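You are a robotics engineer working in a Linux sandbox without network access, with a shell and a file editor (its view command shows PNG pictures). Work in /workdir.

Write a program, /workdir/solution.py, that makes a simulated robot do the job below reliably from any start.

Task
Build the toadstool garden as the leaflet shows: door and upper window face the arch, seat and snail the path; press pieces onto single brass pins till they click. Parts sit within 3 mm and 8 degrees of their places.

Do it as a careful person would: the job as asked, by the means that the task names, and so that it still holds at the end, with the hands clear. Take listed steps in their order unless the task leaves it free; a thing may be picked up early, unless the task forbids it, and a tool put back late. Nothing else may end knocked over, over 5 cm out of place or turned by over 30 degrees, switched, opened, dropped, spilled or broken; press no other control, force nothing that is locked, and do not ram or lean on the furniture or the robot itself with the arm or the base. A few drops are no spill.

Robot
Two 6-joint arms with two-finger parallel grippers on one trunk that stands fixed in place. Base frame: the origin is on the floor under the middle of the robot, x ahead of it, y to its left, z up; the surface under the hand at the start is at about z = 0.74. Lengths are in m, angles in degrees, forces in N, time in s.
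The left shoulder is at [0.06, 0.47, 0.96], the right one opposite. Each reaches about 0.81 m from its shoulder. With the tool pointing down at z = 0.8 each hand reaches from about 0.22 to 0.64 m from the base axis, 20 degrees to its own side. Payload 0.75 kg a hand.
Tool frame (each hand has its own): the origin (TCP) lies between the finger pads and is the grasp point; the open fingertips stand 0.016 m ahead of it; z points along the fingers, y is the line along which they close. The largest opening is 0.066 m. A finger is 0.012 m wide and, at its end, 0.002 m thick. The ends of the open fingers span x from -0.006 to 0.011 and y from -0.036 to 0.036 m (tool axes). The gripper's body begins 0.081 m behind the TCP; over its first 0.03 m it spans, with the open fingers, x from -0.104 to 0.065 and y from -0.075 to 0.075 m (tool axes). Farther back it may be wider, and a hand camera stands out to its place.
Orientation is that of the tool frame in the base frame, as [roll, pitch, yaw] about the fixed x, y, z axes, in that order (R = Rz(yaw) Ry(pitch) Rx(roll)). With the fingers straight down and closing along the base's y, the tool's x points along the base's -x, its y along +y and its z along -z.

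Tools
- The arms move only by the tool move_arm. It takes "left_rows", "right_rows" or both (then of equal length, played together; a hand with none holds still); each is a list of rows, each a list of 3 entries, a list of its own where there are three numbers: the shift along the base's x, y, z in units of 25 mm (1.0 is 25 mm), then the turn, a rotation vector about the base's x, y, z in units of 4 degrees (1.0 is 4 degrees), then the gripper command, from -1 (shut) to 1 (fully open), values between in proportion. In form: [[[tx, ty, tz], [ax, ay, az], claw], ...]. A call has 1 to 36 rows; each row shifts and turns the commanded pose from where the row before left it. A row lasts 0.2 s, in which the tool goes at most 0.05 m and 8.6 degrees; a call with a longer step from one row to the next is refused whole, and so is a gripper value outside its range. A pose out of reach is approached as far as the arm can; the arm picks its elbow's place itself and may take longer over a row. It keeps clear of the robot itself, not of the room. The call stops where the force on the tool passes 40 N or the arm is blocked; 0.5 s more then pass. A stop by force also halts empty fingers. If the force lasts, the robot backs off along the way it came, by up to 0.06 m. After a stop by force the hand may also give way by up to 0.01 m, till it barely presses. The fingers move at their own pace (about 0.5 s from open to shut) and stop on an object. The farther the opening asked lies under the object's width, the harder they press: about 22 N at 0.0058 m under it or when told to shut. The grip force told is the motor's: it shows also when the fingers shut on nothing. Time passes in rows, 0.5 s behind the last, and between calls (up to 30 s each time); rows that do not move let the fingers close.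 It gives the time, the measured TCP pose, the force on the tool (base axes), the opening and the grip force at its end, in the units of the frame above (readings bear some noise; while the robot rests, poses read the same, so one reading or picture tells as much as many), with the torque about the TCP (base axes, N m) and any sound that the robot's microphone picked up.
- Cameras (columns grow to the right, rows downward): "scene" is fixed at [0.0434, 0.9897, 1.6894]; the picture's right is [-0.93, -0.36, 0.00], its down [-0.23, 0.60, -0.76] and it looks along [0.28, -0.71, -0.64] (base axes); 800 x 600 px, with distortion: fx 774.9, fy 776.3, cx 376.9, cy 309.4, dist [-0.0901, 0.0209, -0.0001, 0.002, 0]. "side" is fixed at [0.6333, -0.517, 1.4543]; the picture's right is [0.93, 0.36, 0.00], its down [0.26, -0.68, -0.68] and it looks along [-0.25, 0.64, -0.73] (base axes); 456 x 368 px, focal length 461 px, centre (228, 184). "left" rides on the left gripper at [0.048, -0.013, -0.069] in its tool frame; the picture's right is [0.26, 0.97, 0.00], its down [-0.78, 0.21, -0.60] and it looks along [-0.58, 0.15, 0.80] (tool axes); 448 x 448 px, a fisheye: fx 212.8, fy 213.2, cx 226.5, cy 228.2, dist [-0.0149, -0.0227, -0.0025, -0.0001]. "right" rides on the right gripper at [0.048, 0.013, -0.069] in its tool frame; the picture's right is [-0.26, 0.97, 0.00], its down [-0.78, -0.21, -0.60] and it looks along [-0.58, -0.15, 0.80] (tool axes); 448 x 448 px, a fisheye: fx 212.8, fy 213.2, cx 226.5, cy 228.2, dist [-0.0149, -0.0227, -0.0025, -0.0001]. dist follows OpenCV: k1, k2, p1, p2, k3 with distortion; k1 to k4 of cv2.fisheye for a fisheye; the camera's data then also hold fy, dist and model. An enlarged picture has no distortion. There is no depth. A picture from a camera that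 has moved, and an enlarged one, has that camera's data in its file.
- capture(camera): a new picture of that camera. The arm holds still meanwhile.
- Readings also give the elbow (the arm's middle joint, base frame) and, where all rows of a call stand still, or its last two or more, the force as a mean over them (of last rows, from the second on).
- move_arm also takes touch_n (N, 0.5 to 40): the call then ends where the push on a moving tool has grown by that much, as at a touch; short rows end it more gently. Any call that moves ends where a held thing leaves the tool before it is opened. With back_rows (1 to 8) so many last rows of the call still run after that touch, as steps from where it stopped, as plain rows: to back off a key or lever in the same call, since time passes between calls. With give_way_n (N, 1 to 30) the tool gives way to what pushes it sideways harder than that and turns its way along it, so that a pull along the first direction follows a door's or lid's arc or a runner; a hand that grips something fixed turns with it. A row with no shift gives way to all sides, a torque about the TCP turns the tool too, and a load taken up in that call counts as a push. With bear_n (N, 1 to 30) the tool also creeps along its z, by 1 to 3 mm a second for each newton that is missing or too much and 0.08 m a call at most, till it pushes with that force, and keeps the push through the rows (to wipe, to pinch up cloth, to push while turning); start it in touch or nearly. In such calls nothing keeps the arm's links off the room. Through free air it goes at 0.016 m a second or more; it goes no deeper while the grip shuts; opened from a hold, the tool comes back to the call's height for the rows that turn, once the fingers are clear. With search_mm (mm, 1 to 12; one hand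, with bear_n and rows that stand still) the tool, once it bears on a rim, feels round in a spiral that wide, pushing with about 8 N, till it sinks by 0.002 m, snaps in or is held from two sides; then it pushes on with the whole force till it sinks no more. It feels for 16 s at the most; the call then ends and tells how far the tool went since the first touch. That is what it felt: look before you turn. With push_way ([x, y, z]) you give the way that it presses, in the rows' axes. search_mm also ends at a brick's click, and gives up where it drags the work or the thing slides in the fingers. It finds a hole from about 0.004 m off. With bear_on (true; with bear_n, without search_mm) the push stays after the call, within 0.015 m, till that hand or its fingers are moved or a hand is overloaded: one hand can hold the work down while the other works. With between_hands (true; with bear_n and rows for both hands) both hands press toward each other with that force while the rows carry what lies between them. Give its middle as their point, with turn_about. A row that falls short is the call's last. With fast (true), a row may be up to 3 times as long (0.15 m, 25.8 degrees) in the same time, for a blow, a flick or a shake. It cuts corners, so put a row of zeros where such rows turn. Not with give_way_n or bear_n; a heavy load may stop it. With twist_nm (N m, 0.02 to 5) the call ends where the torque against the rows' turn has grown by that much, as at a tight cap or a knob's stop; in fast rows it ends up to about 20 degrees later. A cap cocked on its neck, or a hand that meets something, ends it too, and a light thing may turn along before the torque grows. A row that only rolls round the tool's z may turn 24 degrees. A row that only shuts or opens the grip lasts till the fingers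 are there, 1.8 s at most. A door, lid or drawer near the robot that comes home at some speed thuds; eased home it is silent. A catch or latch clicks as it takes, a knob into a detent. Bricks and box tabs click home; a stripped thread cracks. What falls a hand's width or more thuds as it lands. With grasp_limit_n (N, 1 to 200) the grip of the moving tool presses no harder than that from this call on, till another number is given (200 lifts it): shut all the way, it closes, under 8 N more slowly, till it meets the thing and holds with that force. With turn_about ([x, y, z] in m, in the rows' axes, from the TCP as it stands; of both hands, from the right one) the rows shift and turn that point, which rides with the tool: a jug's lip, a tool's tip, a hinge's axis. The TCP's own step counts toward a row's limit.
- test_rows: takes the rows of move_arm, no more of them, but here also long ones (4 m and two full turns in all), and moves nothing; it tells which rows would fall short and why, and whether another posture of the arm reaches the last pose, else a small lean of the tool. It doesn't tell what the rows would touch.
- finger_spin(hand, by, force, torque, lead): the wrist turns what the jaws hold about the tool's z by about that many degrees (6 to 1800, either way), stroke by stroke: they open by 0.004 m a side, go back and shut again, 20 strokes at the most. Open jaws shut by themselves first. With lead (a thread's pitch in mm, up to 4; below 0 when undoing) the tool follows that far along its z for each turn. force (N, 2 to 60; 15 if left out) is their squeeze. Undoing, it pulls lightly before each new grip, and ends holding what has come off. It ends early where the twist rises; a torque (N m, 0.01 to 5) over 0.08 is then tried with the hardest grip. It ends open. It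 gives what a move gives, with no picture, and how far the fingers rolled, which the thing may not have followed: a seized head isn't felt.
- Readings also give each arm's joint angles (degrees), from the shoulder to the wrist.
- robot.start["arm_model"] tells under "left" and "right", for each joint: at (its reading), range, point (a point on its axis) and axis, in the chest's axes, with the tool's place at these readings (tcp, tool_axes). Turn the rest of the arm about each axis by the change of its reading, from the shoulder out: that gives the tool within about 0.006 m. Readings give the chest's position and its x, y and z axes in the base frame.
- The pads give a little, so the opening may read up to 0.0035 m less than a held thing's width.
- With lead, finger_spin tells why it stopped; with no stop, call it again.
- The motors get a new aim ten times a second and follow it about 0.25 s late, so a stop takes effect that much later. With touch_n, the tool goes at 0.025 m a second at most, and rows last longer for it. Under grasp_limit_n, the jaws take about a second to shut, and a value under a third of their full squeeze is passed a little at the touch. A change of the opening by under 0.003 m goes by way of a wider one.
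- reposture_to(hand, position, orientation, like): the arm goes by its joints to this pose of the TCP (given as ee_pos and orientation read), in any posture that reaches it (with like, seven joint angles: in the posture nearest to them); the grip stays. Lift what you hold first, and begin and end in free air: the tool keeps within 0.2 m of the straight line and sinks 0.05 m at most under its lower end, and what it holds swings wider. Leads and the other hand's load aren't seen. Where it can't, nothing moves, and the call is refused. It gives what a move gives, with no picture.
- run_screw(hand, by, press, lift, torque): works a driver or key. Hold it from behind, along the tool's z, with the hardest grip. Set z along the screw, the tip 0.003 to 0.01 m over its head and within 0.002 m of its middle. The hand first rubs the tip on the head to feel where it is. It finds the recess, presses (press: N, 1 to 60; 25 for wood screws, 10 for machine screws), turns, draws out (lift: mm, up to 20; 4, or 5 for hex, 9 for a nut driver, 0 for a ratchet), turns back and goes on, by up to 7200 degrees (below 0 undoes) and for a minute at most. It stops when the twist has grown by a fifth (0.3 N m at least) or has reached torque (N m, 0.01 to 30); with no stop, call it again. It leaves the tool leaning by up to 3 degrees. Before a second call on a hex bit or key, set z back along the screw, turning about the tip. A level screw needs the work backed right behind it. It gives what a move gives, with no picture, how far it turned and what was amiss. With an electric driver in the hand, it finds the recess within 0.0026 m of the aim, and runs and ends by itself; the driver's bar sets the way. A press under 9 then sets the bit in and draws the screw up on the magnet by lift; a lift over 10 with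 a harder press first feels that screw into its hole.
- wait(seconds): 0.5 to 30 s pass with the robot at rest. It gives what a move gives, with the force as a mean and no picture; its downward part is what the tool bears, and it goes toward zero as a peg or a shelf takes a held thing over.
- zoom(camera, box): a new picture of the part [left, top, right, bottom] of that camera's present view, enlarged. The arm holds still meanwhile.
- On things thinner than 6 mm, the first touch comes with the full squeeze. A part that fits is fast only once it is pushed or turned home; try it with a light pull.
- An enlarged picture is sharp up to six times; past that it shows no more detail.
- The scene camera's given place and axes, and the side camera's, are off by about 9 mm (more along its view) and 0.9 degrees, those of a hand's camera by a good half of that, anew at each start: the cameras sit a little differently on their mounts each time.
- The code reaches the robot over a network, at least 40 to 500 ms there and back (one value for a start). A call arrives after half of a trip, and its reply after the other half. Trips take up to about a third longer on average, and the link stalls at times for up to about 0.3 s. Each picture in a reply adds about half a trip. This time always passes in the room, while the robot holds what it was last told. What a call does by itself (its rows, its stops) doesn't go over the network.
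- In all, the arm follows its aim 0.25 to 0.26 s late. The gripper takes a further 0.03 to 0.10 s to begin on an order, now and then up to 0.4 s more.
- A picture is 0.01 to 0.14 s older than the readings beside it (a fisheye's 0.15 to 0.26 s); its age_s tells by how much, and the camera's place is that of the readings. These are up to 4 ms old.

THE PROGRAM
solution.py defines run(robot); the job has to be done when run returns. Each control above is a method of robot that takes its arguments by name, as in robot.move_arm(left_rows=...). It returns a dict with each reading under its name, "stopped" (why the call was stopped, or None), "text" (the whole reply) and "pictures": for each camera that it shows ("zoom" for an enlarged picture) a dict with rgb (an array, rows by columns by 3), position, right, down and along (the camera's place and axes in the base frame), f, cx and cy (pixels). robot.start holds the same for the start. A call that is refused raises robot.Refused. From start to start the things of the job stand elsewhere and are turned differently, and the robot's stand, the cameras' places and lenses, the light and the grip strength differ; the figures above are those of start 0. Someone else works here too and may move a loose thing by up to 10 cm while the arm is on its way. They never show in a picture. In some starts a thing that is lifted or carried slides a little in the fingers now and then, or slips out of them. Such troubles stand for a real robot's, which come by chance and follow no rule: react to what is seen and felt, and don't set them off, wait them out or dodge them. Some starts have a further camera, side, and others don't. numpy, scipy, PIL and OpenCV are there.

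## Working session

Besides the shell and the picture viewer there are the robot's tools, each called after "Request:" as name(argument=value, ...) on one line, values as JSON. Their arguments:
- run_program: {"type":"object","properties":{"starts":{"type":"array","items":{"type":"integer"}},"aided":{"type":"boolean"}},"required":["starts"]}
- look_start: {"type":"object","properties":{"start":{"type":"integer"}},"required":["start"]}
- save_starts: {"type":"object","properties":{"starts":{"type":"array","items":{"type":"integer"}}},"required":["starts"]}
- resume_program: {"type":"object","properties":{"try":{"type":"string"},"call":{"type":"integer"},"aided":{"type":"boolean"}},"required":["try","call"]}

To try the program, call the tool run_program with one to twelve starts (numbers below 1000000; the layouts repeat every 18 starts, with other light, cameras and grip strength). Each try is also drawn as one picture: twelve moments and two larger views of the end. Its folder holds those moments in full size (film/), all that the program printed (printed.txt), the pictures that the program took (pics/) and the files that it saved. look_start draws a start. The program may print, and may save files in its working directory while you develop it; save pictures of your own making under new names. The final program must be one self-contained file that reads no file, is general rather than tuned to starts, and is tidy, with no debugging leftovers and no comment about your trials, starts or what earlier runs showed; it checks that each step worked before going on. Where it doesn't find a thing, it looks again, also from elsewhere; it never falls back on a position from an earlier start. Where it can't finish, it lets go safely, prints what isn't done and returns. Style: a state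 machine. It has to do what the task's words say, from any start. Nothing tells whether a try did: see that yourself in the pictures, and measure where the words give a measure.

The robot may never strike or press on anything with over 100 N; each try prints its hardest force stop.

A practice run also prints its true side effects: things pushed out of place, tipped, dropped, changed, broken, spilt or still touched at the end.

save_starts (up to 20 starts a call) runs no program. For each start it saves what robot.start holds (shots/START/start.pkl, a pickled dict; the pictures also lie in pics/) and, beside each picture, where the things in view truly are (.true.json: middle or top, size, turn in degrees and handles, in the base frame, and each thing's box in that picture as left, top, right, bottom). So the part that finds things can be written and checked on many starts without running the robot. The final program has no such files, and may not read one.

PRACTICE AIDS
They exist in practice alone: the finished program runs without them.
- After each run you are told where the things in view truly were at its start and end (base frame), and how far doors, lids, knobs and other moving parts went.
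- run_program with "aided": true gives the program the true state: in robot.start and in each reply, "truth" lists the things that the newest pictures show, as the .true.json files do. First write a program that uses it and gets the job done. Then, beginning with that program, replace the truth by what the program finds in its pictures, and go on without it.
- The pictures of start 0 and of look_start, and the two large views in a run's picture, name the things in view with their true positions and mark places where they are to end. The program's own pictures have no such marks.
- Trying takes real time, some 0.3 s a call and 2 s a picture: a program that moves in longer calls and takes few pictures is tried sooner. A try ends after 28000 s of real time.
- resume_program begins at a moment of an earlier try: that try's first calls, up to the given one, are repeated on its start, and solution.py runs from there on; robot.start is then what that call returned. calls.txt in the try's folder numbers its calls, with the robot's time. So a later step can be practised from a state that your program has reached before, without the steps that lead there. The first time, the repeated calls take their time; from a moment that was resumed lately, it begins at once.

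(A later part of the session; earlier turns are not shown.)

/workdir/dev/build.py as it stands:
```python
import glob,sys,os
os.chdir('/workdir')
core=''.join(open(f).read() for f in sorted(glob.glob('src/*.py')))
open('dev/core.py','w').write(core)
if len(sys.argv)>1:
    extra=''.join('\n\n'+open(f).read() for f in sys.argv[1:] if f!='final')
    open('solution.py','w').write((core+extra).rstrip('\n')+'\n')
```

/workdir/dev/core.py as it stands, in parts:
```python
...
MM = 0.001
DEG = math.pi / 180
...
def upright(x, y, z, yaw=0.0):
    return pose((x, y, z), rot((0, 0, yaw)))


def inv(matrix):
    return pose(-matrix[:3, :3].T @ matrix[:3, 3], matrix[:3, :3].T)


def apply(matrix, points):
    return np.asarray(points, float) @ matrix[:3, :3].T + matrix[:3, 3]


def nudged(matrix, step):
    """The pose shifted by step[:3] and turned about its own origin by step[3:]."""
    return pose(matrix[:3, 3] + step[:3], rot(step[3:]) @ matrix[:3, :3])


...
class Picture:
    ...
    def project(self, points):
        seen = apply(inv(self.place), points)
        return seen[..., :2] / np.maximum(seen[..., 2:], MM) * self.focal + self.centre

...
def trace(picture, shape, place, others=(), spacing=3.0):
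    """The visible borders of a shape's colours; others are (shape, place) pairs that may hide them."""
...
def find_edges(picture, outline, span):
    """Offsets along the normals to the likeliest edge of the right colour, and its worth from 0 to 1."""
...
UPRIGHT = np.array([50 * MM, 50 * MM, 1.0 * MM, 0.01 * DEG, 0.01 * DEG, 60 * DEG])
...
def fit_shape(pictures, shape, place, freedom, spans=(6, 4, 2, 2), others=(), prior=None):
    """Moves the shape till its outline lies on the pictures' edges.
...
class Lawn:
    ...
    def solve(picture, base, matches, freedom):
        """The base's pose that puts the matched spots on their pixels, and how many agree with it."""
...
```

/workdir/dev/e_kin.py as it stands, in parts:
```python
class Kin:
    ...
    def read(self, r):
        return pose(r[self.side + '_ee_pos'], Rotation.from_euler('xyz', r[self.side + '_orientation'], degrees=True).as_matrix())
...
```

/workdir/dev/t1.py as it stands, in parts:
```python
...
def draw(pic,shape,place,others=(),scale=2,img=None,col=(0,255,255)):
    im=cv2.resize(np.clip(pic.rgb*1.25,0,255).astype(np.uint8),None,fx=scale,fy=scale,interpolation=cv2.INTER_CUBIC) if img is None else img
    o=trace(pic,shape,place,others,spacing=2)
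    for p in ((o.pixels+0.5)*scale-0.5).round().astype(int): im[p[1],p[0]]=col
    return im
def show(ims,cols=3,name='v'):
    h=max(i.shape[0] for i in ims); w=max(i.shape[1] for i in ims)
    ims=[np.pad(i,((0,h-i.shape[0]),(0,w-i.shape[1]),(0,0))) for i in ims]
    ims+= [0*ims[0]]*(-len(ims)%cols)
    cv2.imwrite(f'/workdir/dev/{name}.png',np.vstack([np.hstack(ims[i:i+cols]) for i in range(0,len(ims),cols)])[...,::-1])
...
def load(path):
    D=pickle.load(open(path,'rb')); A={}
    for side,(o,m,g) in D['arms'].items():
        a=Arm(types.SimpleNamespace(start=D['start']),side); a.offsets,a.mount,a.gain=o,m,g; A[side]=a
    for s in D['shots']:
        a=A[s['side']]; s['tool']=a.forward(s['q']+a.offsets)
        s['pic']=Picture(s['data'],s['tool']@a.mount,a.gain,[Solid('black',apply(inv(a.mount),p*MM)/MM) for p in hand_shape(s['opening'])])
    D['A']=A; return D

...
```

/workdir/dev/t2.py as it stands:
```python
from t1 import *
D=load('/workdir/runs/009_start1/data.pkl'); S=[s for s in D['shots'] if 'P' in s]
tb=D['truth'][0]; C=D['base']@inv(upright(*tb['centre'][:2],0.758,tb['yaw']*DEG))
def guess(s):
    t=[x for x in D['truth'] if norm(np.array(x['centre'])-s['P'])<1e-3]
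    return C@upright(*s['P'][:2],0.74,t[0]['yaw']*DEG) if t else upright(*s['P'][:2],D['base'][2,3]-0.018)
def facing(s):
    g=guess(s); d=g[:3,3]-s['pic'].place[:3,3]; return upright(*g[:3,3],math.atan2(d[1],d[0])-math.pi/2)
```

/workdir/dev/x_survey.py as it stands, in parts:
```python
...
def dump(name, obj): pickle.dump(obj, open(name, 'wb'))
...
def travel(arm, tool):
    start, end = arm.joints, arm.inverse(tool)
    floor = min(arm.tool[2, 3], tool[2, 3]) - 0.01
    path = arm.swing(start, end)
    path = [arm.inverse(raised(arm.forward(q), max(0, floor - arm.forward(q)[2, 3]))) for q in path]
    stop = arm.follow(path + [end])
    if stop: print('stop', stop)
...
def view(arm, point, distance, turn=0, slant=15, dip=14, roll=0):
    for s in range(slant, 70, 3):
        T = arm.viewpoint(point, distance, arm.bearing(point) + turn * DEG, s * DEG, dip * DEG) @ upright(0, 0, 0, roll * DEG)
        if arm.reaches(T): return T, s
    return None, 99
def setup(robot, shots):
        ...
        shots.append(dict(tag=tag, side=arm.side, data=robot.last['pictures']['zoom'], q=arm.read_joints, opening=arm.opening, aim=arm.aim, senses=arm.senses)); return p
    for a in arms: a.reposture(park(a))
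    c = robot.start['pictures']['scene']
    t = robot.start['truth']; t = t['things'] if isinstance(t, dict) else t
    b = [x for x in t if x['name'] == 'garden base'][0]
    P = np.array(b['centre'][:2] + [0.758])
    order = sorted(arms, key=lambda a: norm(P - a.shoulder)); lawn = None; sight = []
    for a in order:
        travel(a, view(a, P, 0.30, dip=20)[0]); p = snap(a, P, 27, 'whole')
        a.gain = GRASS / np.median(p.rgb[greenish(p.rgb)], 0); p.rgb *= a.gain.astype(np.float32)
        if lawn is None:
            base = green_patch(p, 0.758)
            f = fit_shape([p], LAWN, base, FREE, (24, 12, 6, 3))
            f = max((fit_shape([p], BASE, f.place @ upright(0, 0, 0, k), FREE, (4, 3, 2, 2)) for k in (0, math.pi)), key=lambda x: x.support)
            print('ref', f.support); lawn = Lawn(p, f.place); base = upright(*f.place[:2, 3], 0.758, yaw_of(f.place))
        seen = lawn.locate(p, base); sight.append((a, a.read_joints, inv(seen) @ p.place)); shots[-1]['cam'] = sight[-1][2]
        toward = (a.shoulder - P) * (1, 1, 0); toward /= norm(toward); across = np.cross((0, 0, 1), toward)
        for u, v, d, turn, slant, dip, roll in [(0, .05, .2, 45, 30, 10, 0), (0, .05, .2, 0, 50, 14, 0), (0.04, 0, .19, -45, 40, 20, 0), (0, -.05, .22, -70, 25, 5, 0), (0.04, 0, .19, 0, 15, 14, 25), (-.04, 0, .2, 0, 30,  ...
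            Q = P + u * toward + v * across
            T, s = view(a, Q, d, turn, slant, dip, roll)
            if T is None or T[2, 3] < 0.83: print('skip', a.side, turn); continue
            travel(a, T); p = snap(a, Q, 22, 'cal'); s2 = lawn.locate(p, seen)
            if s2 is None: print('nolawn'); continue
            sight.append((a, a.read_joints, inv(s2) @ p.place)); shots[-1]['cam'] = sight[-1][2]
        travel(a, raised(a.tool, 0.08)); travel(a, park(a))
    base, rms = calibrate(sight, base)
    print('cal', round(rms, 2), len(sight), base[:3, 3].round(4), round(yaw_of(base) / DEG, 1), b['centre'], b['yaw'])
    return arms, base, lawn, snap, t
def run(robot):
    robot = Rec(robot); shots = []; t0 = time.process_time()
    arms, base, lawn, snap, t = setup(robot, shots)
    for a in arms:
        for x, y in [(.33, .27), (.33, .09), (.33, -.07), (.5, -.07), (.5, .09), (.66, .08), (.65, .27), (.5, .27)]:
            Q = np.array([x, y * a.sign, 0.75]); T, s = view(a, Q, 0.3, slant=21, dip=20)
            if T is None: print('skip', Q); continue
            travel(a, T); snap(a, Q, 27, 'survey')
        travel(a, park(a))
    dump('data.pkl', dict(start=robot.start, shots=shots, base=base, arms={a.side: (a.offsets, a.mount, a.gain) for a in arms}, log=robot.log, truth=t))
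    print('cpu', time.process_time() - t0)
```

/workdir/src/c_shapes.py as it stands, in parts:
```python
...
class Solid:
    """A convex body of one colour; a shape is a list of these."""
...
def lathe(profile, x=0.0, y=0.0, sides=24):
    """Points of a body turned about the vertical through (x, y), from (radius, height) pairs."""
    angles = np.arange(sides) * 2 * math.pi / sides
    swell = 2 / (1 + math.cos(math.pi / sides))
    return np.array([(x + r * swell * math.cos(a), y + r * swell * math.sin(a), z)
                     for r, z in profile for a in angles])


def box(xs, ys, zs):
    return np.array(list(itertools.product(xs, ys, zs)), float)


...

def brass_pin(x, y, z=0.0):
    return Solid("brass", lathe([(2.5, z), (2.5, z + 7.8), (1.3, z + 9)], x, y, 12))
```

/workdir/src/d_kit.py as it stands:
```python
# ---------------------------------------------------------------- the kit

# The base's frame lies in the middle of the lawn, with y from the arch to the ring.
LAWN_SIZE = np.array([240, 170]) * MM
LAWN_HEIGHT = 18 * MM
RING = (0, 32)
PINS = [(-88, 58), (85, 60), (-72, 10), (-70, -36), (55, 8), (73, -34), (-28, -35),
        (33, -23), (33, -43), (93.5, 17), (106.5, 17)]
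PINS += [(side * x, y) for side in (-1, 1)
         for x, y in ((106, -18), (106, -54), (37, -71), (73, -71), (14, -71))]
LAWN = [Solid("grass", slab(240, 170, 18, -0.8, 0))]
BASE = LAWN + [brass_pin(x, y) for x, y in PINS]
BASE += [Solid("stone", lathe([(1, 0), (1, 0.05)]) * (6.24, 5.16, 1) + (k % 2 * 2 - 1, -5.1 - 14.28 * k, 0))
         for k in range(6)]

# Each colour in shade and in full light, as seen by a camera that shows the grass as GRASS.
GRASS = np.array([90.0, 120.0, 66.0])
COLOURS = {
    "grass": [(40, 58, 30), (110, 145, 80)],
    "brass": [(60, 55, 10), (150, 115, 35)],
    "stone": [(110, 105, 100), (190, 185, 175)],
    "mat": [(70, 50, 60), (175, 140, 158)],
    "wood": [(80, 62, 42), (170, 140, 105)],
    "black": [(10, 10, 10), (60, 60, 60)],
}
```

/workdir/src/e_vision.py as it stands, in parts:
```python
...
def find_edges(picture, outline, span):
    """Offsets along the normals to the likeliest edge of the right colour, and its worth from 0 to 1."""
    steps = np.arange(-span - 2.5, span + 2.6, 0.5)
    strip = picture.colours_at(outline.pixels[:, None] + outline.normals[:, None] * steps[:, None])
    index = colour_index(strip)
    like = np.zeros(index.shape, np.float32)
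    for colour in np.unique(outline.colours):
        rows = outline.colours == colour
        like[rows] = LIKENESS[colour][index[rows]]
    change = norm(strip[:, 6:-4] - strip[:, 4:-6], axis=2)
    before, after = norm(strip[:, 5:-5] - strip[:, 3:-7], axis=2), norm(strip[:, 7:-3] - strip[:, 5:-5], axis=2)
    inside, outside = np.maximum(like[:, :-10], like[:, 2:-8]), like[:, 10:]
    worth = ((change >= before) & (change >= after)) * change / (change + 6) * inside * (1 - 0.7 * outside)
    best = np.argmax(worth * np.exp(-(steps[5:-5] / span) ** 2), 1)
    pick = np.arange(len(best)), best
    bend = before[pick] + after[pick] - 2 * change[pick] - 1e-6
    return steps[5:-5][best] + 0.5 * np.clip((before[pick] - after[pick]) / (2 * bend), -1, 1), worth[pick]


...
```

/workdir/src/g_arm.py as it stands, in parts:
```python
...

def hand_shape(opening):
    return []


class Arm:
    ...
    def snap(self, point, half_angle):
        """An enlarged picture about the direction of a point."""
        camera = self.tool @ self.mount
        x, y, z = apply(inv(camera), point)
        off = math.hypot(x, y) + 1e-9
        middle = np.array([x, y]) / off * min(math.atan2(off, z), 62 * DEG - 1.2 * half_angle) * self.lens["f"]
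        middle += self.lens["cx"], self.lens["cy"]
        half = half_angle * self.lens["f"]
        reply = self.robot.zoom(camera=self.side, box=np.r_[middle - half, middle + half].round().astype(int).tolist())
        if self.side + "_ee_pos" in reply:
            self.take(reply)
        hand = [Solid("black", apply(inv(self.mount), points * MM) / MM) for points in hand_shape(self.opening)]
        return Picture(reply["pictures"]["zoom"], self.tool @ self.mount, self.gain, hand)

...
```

View /workdir/dev/v.png

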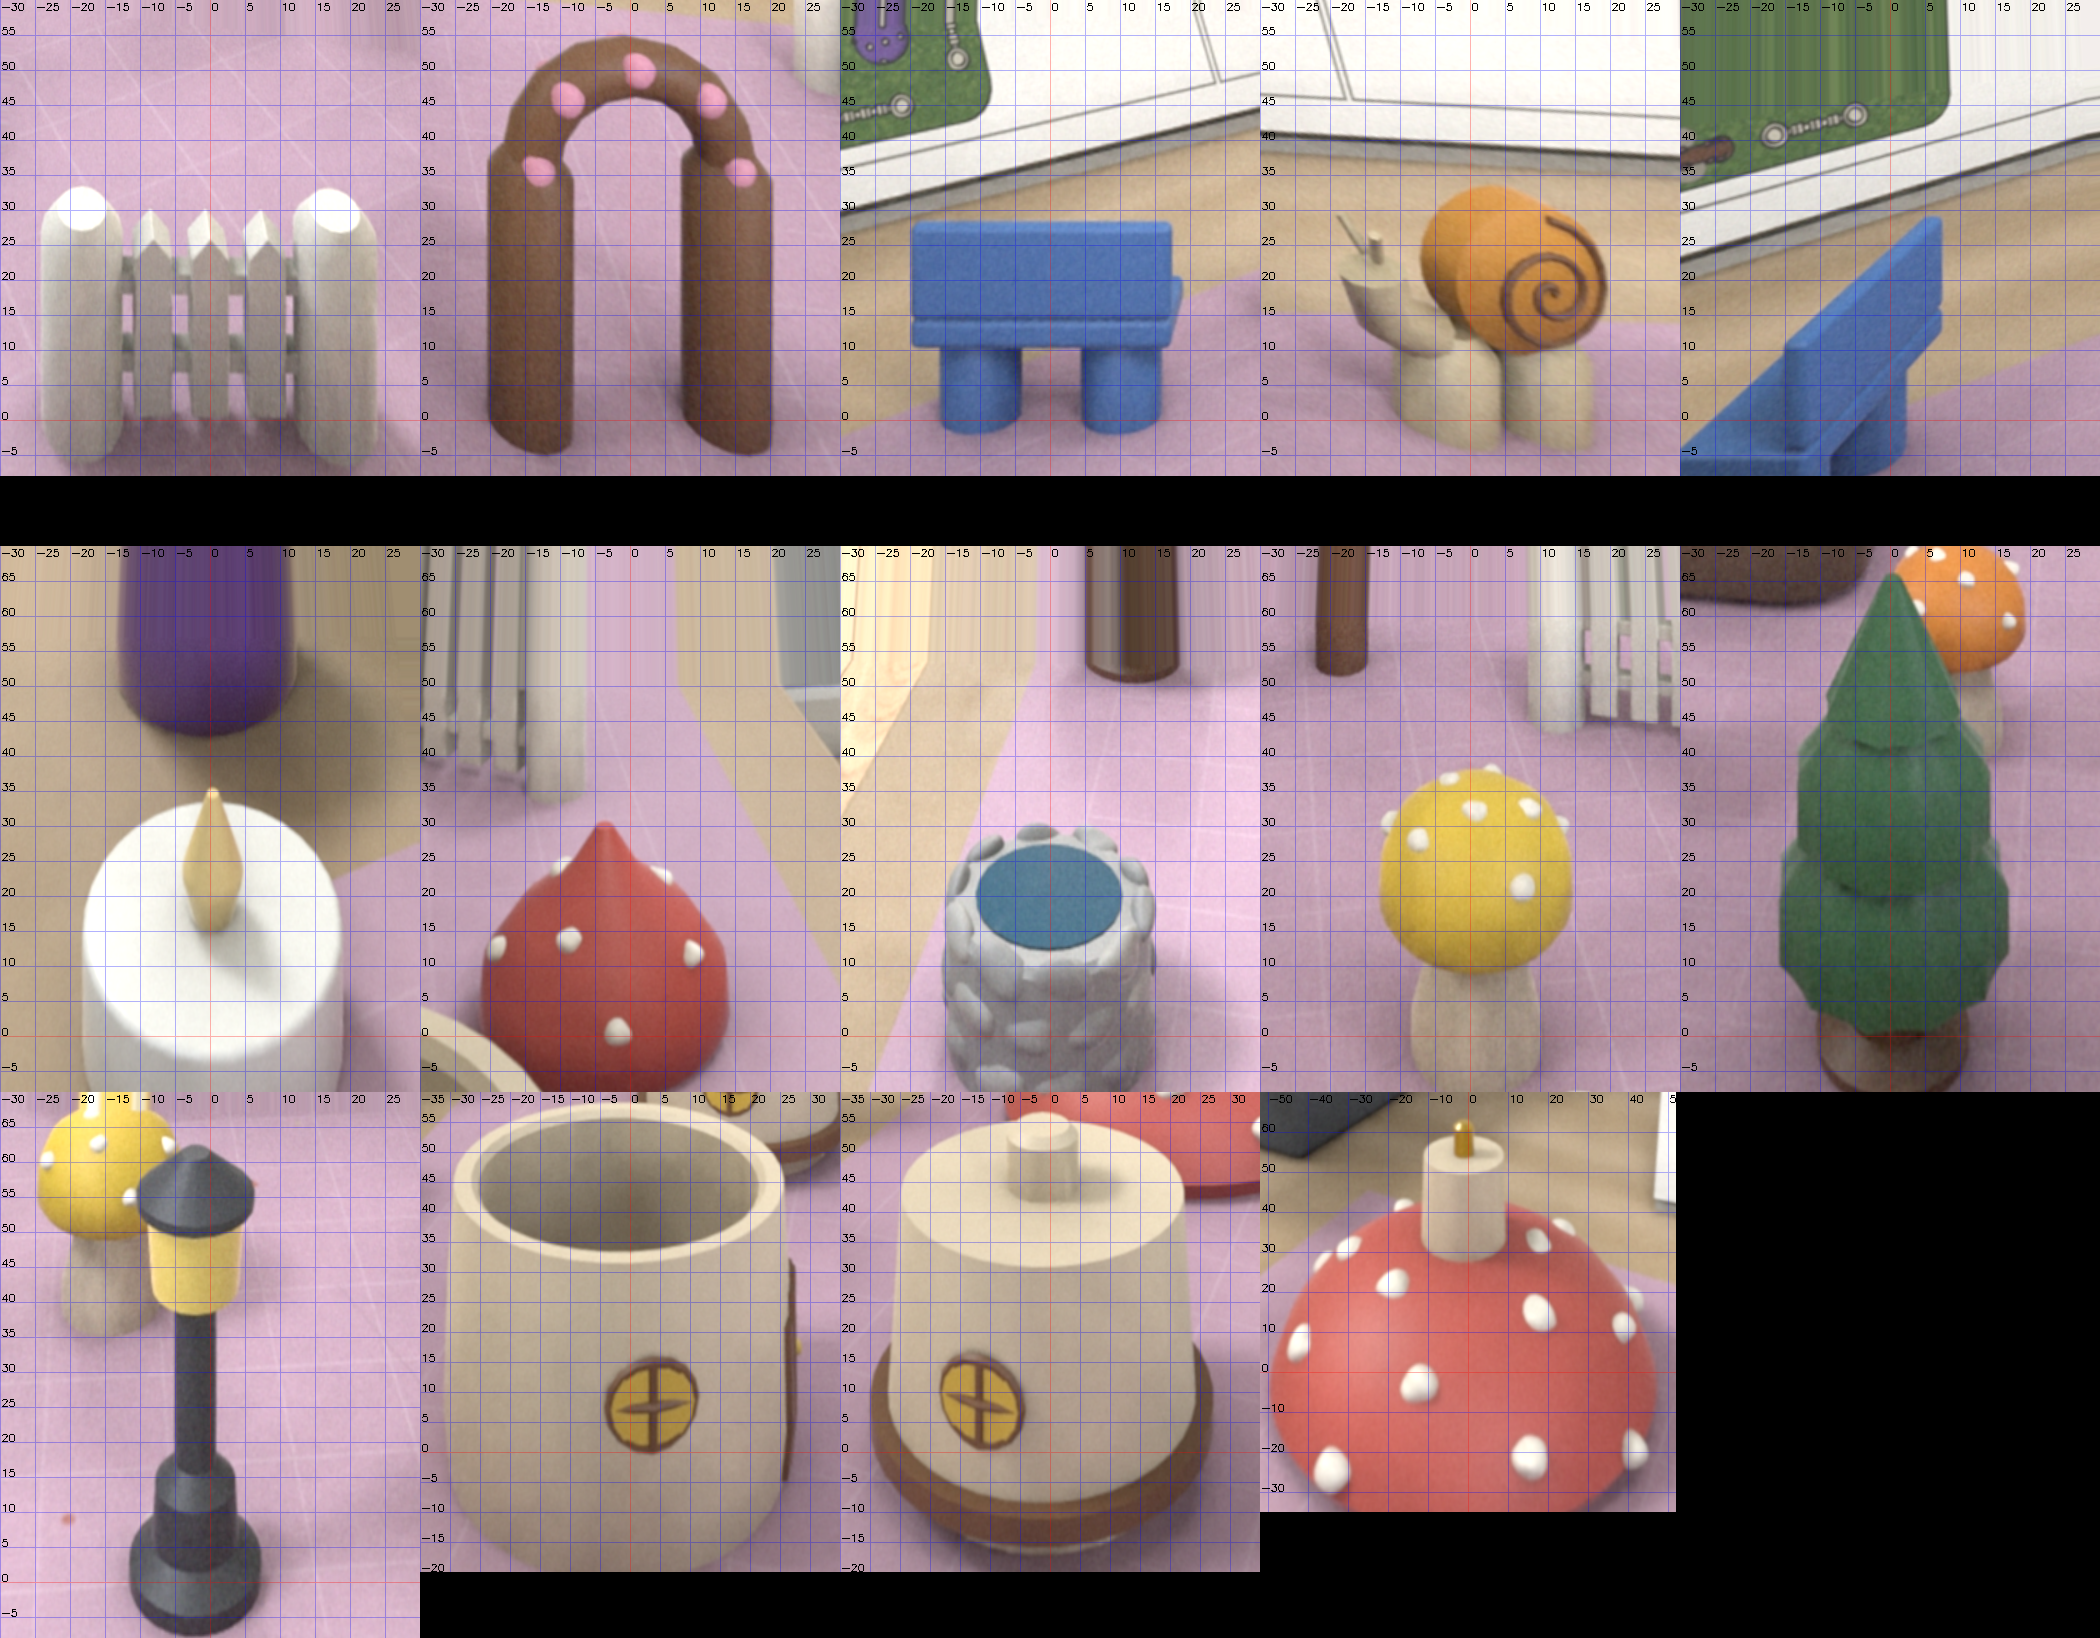

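```bash
cd /workdir && python - <<'E'
s=open('src/d_kit.py').read()
a=s.index('COLOURS = {'); 
s=s[:a]+'''COLOURS = {
    "grass": [(40, 58, 30), (110, 145, 80)],
    "brass": [(60, 55, 10), (150, 115, 35)],
    "stone": [(110, 105, 100), (190, 185, 175)],
    "black": [(12, 12, 12), (62, 62, 64)],
    "white": [(90, 86, 78), (235, 232, 224)],
    "brown": [(35, 22, 13), (95, 60, 38)],
    "blue": [(15, 35, 70), (42, 80, 145)],
    "orange": [(110, 55, 18), (215, 120, 45)],
    "beige": [(90, 80, 62), (215, 195, 160)],
    "yellow": [(140, 110, 20), (235, 195, 55)],
    "amber": [(150, 120, 55), (235, 195, 95)],
    "purple": [(45, 25, 85), (110, 65, 175)],
    "red": [(80, 20, 17), (190, 55, 45)],
    "grey": [(60, 60, 60), (165, 165, 160)],
    "water": [(22, 52, 70), (45, 92, 120)],
    "fir": [(18, 40, 22), (48, 95, 55)],
}


'''
open('src/d_kit.py','w').write(s)
s=open('src/c_shapes.py').read()
s=s.replace('''def brass_pin''','''def rod(start, end, radius, sides=12):
    start, way = np.array(start, float), np.subtract(end, start)
    turn = Rotation.align_vectors([way], [(0, 0, 1)])[0].as_matrix()
    return lathe([(radius, 0), (radius, norm(way))], sides=sides) @ turn.T + start


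def brass_pin''')
open('src/c_shapes.py','w').write(s)
E
python dev/build.py; cat > dev/mfit.py <<'E'
from t2 import *
def fence(p): return [('white',lathe([(p[0],0),(p[0],p[1]),(p[2],p[3])],x)) for x in(-18,18)]+[('white',np.r_[box((x-p[4],x+p[4]),(-p[5],p[5]),(p[6],p[7])),box((x,),(-p[5],p[5]),(p[8],))]) for x in(-p[9],0,p[9])]+[('white',box((-13,13),(-p[10],p[10]),(z-p[11],z+p[11]))) for z in p[12:14]]
def arch(p):
    a=np.linspace(0,math.pi,9); P=np.c_[14*np.cos(a),0*a,p[2]+p[4]*np.sin(a)]
    return [('brown',lathe([(p[0],0),(p[0],p[1]),(4.2,p[1]+p[5])],x)) for x in(-14,14)]+[('brown',rod(u,v,p[3])) for u,v in zip(P,P[1:])]
def seat(p): return [('blue',lathe([(p[0],0),(p[0],p[1]+1)],x)) for x in(-10,10)]+[('blue',box((-p[2],p[2]),(p[3],p[4]),(p[1],p[5]))),('blue',box((-p[2],p[2]),(p[6],p[4]),(p[5]-1,p[7])))]
def snail(p): return [('beige',lathe([(p[0],0),(p[0],p[1]),(p[2],p[3])],x)) for x in(-6.5,6.5)]+[('orange',np.r_[rod((p[4],-p[6],p[5]),(p[4],p[6],p[5]),p[7],24),rod((p[4],-p[8],p[5]),(p[4],p[8],p[5]),p[9],24)]),('beige',rod((p[10],0,p[11]),(p[12],0,p[13]),p[14])),('beige',rod((p[12],0,p[13]),(p[15],0,p[16]),p[17]))]
def tea(p): return [('white',lathe([(p[0],0),(p[0],p[1]),(p[0]-0.8,p[1]+0.8)],sides=32)),('amber',lathe([(p[2],p[1]+1),(p[3],p[4]),(0.7,p[5])],sides=12))]
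def cap(p): return [('red',lathe([(p[0],0),(p[1],3),(p[2],7),(p[3],12),(p[4],17),(p[5],21)],sides=32)),('red',lathe([(p[6],21),(0.8,p[7])],sides=12))]
def well(p): return [('grey',lathe([(p[0],0),(p[1],3),(p[1],p[2]-1.5),(p[0],p[2])])),('water',lathe([(p[3],p[4]-1),(p[3],p[4])]))]
def toad(p): return [('beige',lathe([(p[0],0),(p[1],4),(p[2],p[3])])),('yellow',lathe([(p[4],p[3]),(p[5],23),(p[6],27),(p[7],31),(p[8],34),(1,p[9])]))]
def tree(p): return [('brown',lathe([(p[0],0),(p[0],p[1]),(6,6)])),('brown',lathe([(6,6),(6,13)])),('fir',lathe([(p[2],p[3]),(p[2],p[4]),(p[5],32)],sides=20)),('fir',lathe([(p[6],p[7]),(p[6],p[8]),(p[9],48)],sides=20)),('fir',lathe([(p[10],p[11]),(1,p[12])],sides=20))]
def lamp(p): return [('black',lathe([(p[0],0),(p[0],p[1]),(p[2],p[3])])),('black',lathe([(p[2],p[3]),(p[2],p[4]),(p[5],p[6])])),('black',lathe([(p[5],p[6]),(p[5],p[7])])),('amber',lathe([(p[8],p[7]),(p[9],p[10])])),('black',lathe([(p[11],p[10]),(p[11],p[10]+1),(1,p[12])]))]
def lower(p): return [('beige',lathe([(p[0],0),(p[1],10),(p[2],25),(p[3],p[4])],sides=36))]
def upper(p): return [('beige',lathe([(p[0],0),(p[0],p[1])],sides=36)),('brown',lathe([(p[2],p[1]),(p[2],p[3])],sides=36)),('beige',lathe([(p[4],p[3]),(p[5],p[6])],sides=36)),('beige',lathe([(p[7],p[6]),(p[7],p[8]-1.2),(p[7]-1.2,p[8])]))]
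def roof(p): return [('red',lathe([(p[0],0),(p[1],3),(p[2],9),(p[3],16),(p[4],23),(p[5],29),(p[6],33),(9,p[7])],sides=40)),('beige',lathe([(p[8],p[7]),(p[9],p[10])])),('brass',lathe([(2.5,p[10]),(2.5,p[11]-1.2),(1.3,p[11])],sides=12))]
M=dict(fence=(fence,[5.8,27,3.5,30,2.5,2.5,2,25,28,8,1.5,1.5,9,20],[range(0,5),range(20,25)]),
 arch=(arch,[6,36,37,4,14,1],[range(25,28)]), seat=(seat,[5.7,12,18,-8,8,15.5,5,30],[range(28,31)]),
 snail=(snail,[5.8,10,4,13,3.5,21.5,3.5,10.5,5,9,-7,12,-14,17,3.8,-16,22,4],[range(31,33)]),
 tea=(tea,[18.5,15,3,4.3,22,34],[range(5,7)]), cap=(cap,[17.5,17.5,16.5,14,9.5,5,5,30],[(15,16,18,19)]),
 well=(well,[13.5,14.5,20,10.3,20.3],[(33,35,36,37)]), toad=(toad,[9,9,7,19,13,13.6,12.5,9.5,5.5,35.5],[range(38,43)]),
 tree=(tree,[10.5,2.5,16,13,18,9,13.5,29,33,7,9.5,47,66],[range(43,48)]), lamp=(lamp,[9.3,3,5.8,5,14,3,17,42,6,6.8,54,8.3,62],[range(48,53)]),
 lower=(lower,[27.5,28,27,26,46],[range(7,10)]), upper=(upper,[22.5,6,28.5,10,25.5,23.5,44,6,54],[range(10,13)]),
 roof=(roof,[46,46,44,40,33,24,15,35,10,9.5,53,62],[range(13,15)]))
def mfit(fn,p0,groups,spans=(16,10,6,4,3,2),tilt=False,sp=1.5):
    """groups: list of (pictures, place)"""
    p0=np.array(p0,float); n=len(p0); pics=[(g,pic) for g,(ps,_) in enumerate(groups) for pic in ps]
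    x=np.zeros(n+6*len(groups)+2*len(pics)); sig=np.r_[[sp]*n,np.tile([5,5,1.5,3 if tilt else .05,3 if tilt else .05,5],len(groups)),[0.3]*(2*len(pics))]
    def places(x):
        G=[nudged(groups[g][1],x[n+6*g:n+6*g+6]*([MM]*3+[DEG]*3)) for g in range(len(groups))]; sh=x[n+6*len(groups):].reshape(-1,2)*MM
        return [nudged(G[g],np.r_[pic.place[:3,:2]@s,0,0,0]) for (g,pic),s in zip(pics,sh)]
    for it,span in enumerate(spans):
        raw=fn(p0+x[:n]); shape=[Solid(c,P) for c,P in raw]; obs=[]
        for (g,pic),T in zip(pics,places(x)):
            o=trace(pic,shape,T); 
            if not len(o.points): obs.append(None); continue
            d,w=find_edges(pic,o,span)
            sup=np.array([np.abs((pic.project(apply(T,P*MM))@o.normals.T).max(0)-(o.pixels*o.normals).sum(1))+9*(o.colours!=c) for c,P in raw])
            obs.append((sup.argmin(0),o.normals,(o.pixels*o.normals).sum(1)+d,w))
        def res(x):
            raw=fn(p0+x[:n]); out=[]
            for (g,pic),T,ob in zip(pics,places(x),obs):
                if ob is None: continue
                j,nn,t,w=ob; r=np.zeros(len(j))
                for k in np.unique(j): r[j==k]=(pic.project(apply(T,raw[k][1]*MM))@nn[j==k].T).max(0)-t[j==k]
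                out.append(r)
            return np.concatenate(out)
        w=np.concatenate([o[3] for o in obs if o is not None]); s=sig.copy()
        if it<1: s[:n]=0.05
        r=res(x); J=np.array([(res(x+e*0.02)-r)/0.02 for e in np.eye(len(x))]).T; dx=0*x
        for width in (span/2,span/3,span/4,span/4):
            W=w/(width**2+(r+J@dx)**2)/3; H=J.T@(J*W[:,None])+np.diag(s**-2.); dx=-np.linalg.solve(H,J.T@(W*r)+x/s**2)
        x=x+dx
    return p0+x[:n],np.sqrt(np.diag(np.linalg.inv(H)))[:n],places(x),[p for _,p in pics],np.median(np.abs(r))
if __name__=='__main__':
    out={}; ims=[]
    for k in sys.argv[1:] or M:
        fn,p0,gs=M[k]; G=[]
        for g in gs:
            g=list(g); T=guess(S[g[0]])
            if k=='snail': T=T@upright(0.004,0,0)
            f=fit_shape([S[i]['pic'] for i in g],[Solid(c,P) for c,P in fn(np.array(p0,float))],T,UPRIGHT*[1,1,1,1,1,.05],(30,20,10))
            G.append(([S[i]['pic'] for i in g],f.place))
        p,sd,Ts,pics,e=mfit(fn,p0,G); print(k,round(e,2),' '.join(f'{a:.1f}'+('?' if b>0.25 else '') for a,b in zip(p,sd)),'z',round((Ts[0][2,3]-D['base'][2,3]+0.018)*1000,1))
        out[k]=(p,Ts,[i for g in gs for i in g]); sh=[Solid(c,P) for c,P in fn(p)]
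        ims+=[draw(pic,sh,T,scale=1)[::-1,::-1] for pic,T in list(zip(pics,Ts))[-2:]]
    show([cv2.resize(i,(300,300),interpolation=cv2.INTER_AREA) for i in ims],7); pickle.dump(out,open('/workdir/dev/mfit.pkl','wb'))
E
cd dev && time python mfit.py
```

```text
fence 0.32 5.8 26.7 3.5 29.7 2.6 2.4 2.8 24.8 27.6 8.0 1.3 1.4 9.2 20.2 z -0.0
arch 0.32 5.7 34.4 38.1 3.5 13.0 1.0? z 0.1
seat 0.73 5.2 12.6? 17.8 -7.9? 7.9? 15.3? 5.0? 29.1? z -0.9
snail 0.5 5.8 10.9 3.5? 12.7? 2.8 22.0 3.0 10.3 4.4? 8.5? -7.6? 11.7? -14.3? 17.0? 3.9 -17.3 21.8 4.0 z -0.0
tea 0.27 18.4 15.4 2.7? 4.3 21.8? 33.5? z 2.0
cap 0.79 17.2? 17.5? 16.6? 14.1? 9.5? 5.1? 5.1? 29.9? z 0.3
well 0.49 14.4 15.1 20.8 10.5 20.1 z 0.1
toad 0.63 9.2 9.2 6.6 19.5? 11.5 12.8 11.8 9.6 5.1? 35.5? z 0.5
tree 0.72 10.9 2.2? 14.4 13.4? 18.2? 9.5? 12.8 28.9? 32.9? 7.3? 8.8 46.4? 65.8? z 0.0
lamp 0.25 9.4 2.8 5.8 5.0? 13.7 3.0 16.9 41.6 6.2 6.0 53.8 8.5 61.8 z 0.2
lower 1.07 28.6 28.0? 27.0? 27.7 44.8 z 2.4
upper 0.32 22.3? 6.1? 28.3 10.2? 25.4 23.5 42.9? 5.7 52.8? z 2.6
roof 0.77 46.0? 46.5? 43.8? 40.0? 33.0? 24.0? 15.0? 34.6? 10.5 10.2 54.9? 60.8? z 0.8
real	0m7.100s
user	0m8.496s
sys	0m0.256s
```

View /workdir/dev/v.png

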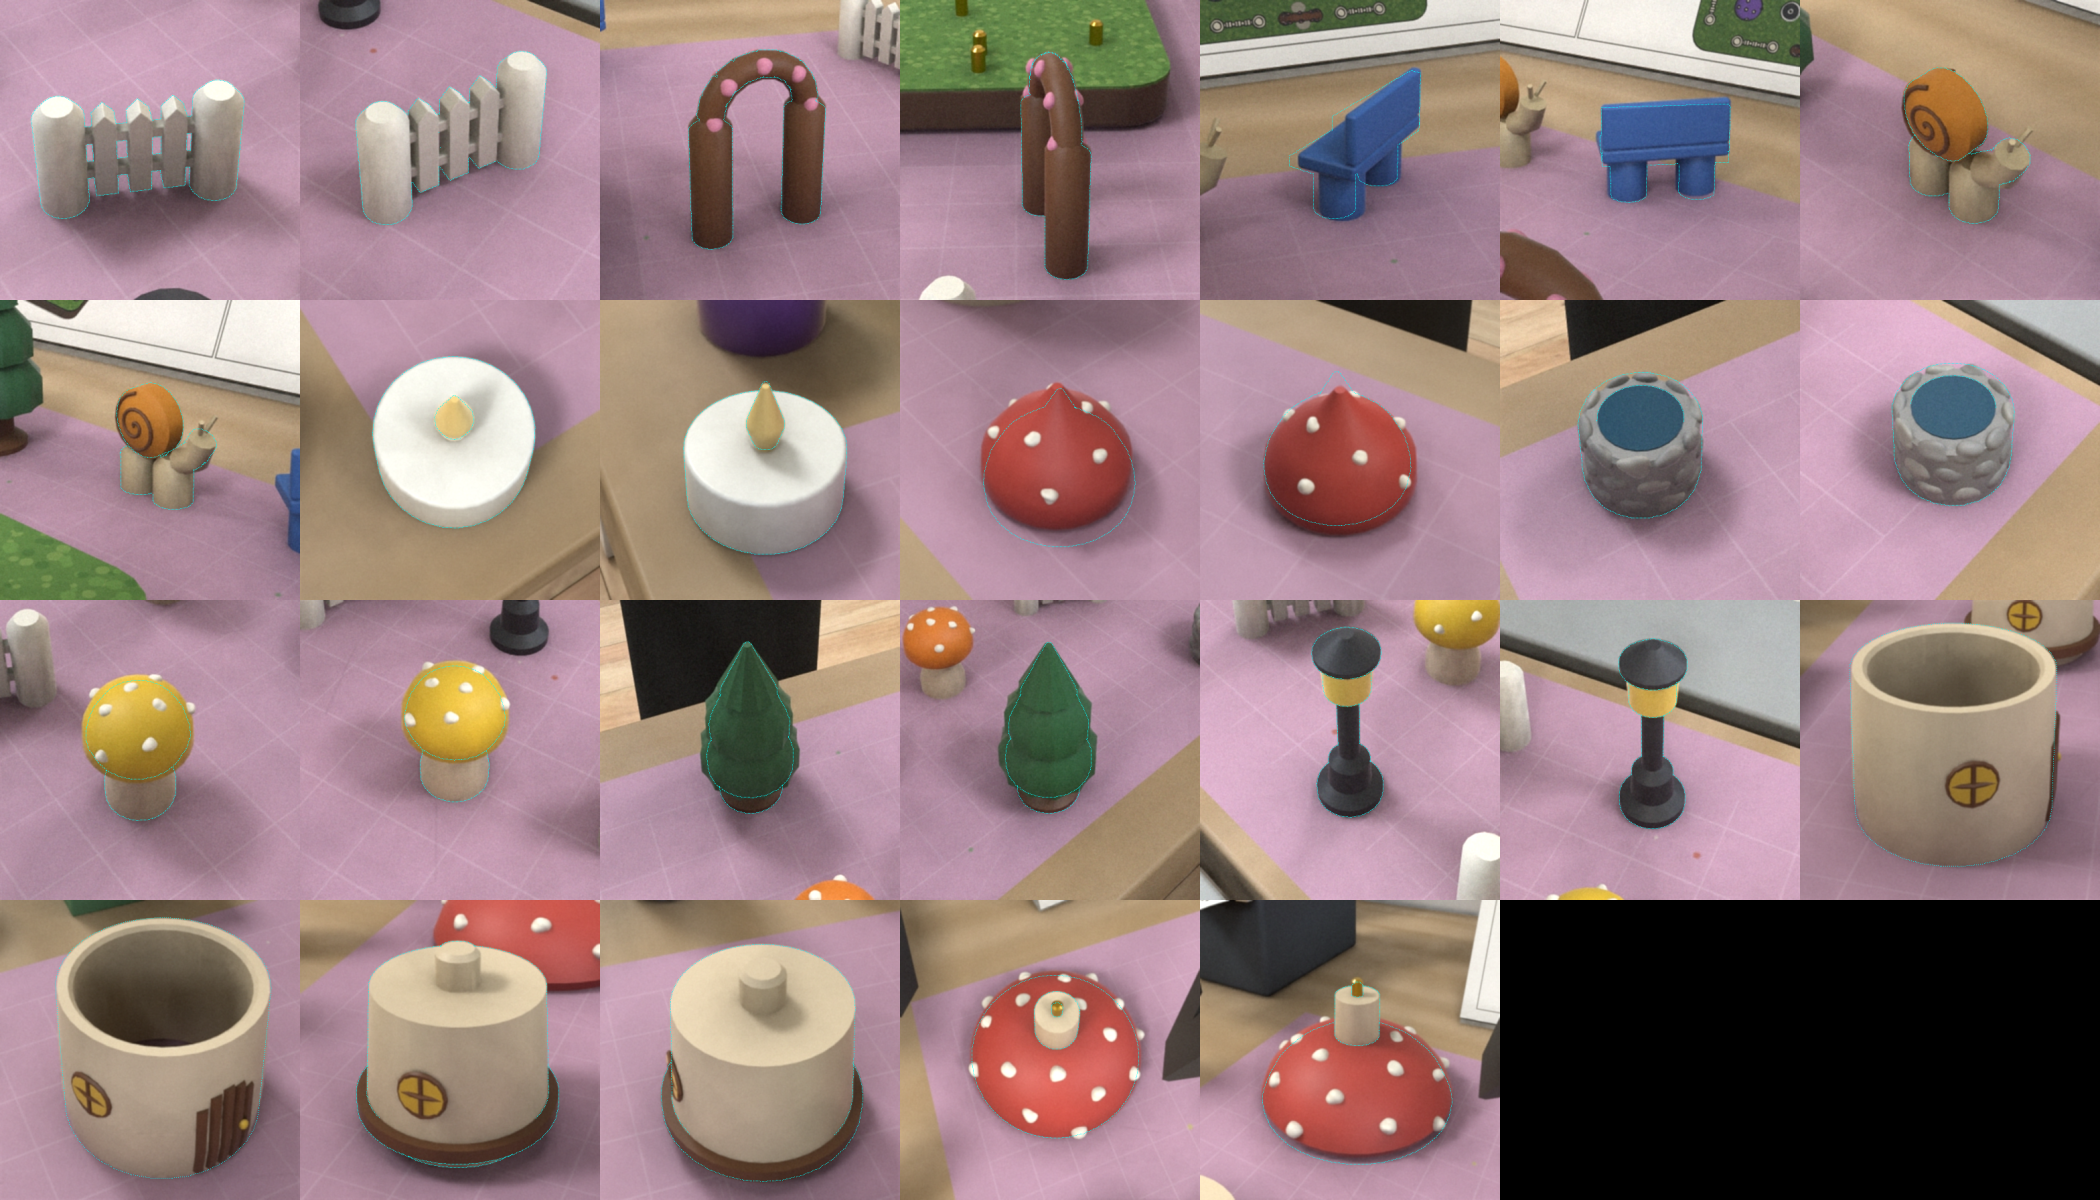

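```bash
cd /workdir && python - <<'E'
s=open('src/e_vision.py').read()
s=s.replace('''    worth = ((change >= before) & (change >= after)) * change / (change + 6) * inside * (1 - 0.7 * outside)
''','''    contrast = ((strip[:, 9:-1] - strip[:, 1:-9]) ** 2).sum(2)
    worth = ((change >= before) & (change >= after)) * contrast / (contrast + 250) * inside * (1 - 0.8 * outside)
    worth *= change / (change.max(1, keepdims=True) * 0.3 + change * 0.7 + 1e-6)
''')
open('src/e_vision.py','w').write(s)
s=open('src/g_arm.py').read()
s=s.replace('''def hand_shape(opening):
    return []
''','''# A finger's sections: (z, inner y, outer y, least x, greatest x) in the tool's frame, shut.
FINGER = [(16, 0, 1.5, -0.8, 9.3), (-33, 3, 24, -23, 24.5), (-42, 3.5, 26, -27, 29), (-72, 5, 26, -20, 20)]


def finger_points(opening):
    """Corners of both fingers in the tool's frame, in millimetres."""
    finger = np.vstack([box((left, right), (inner, outer), (z,)) for z, inner, outer, left, right in FINGER])
    finger[:, 1] += opening / MM / 2
    return finger, finger * (1, -1, 1)
''')
s=s.replace('for points in hand_shape(self.opening)','for points in finger_points(self.opening)')
open('src/g_arm.py','w').write(s)
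s=open('dev/t1.py').read().replace('hand_shape','finger_points'); open('dev/t1.py','w').write(s)
s=open('dev/mfit.py').read()
s=s.replace("if k=='snail': T=T@upright(0.004,0,0)","if k=='snail': T=T@upright(0.004,0,0)\n            if k=='seat': T=T@upright(0,0,0,math.pi)").replace("(30,20,10))","(50,30,20,10))")
open('dev/mfit.py','w').write(s)
s=open('dev/x_survey.py').read()
a=s.index("        for u, v, d, turn"); b=s.index("            travel(a, T); p = snap(a, Q, 22")
s=s[:a]+'''        for u, v, d, turn, slant, dip, roll in [(0.03, .04, .2, 50, 30, 8, 0), (0.03, 0, .36, 20, 56, 10, 0), (0.03, .02, .2, 0, 52, 10, 0), (0.05, 0, .19, -45, 40, 14, 0), (0.03, -.04, .22, -80, 25, 5, 0), (0.05, 0, .36, -15, 40, 14, 20), (0.05, 0, .19, 0, 15, 10, 30), (-.03, 0, .2, 0, 30, 16, -30), (0.05, 0, .22, 85, 25, 8, 0)]:
            Q = P + u * toward + v * across
            for k in (1, 0.8, 0.6, 0.4, 0.2, 0):
                T, s = view(a, Q, d, turn * k, slant, dip, roll)
                if T is not None and T[2, 3] > 0.835: break
            else: print('skip', a.side, turn); continue
'''+s[b:].replace("snap(a, Q, 22, 'cal')","snap(a, Q, min(22, 4.6 / d), 'cal')")
s=s.replace("view(a, P, 0.30, dip=20)","view(a, P, 0.32, dip=12)").replace("snap(a, P, 27, 'whole')","snap(a, P, 26, 'whole')")
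s=s.replace("[(.33, .27), (.33, .09), (.33, -.07), (.5, -.07), (.5, .09), (.66, .08), (.65, .27), (.5, .27)]","[(.32, .3), (.33, .1), (.34, -.08), (.5, -.14), (.5, .14), (.66, -.06), (.67, .1), (.65, .29), (.49, .33)]")
s=s.replace("view(a, Q, 0.3, slant=21, dip=20)","view(a, Q, 0.33, slant=27, dip=12)").replace("snap(a, Q, 27, 'survey')","snap(a, Q, 24, 'survey')")
open('dev/x_survey.py','w').write(s)
E
python dev/build.py dev/x_survey.py; cd dev; python mfit.py
```

```text
fence 0.32 5.8 26.7 3.5 29.7 2.6 2.4 2.9 24.8 27.6 8.0 1.3 1.4 9.2 20.2 z -0.1
arch 0.24 5.7 35.7 36.7 3.8 14.0 1.0? z 0.1
seat 0.88 5.5 13.0? 17.3 -7.5? 7.8? 15.6? 4.6? 30.0? z 0.5
snail 0.44 5.8 10.9 3.6? 12.7? 2.9 21.9 3.0 10.4 4.4? 8.6? -7.2? 11.4? -14.1? 17.2? 3.8 -17.5 21.8 4.0 z -0.2
tea 0.26 18.4 15.4 2.8 4.3 21.8? 33.5? z 2.0
cap 0.96 17.0? 17.7 16.5? 14.3? 9.4? 5.0? 4.9? 29.9? z 0.9
well 0.5 14.5 15.1 20.7 10.5 20.1 z 0.1
toad 0.75 9.2 9.2 6.7 19.3? 12.4 12.9 12.9 9.9 5.6? 35.5? z 0.4
tree 0.86 10.9 2.1? 15.9 14.5? 18.0? 9.0? 13.9 29.1? 33.3? 7.6? 9.5 47.8? 66.0? z 0.0
lamp 0.25 9.4 2.8 5.8 5.0? 13.7 3.0 17.0 41.6 6.1 6.3 53.8 8.5 61.8 z 0.1
lower 0.44 27.9 29.0 27.0? 27.5 45.4 z 2.0
upper 0.31 22.4? 6.0? 28.3 10.1? 25.4 23.5 42.9? 5.7 52.8? z 2.7
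roof 0.72 46.0? 46.5? 44.0? 40.0? 33.0? 24.0? 15.0? 34.3? 10.5 10.1 54.7? 61.5? z 1.1
```

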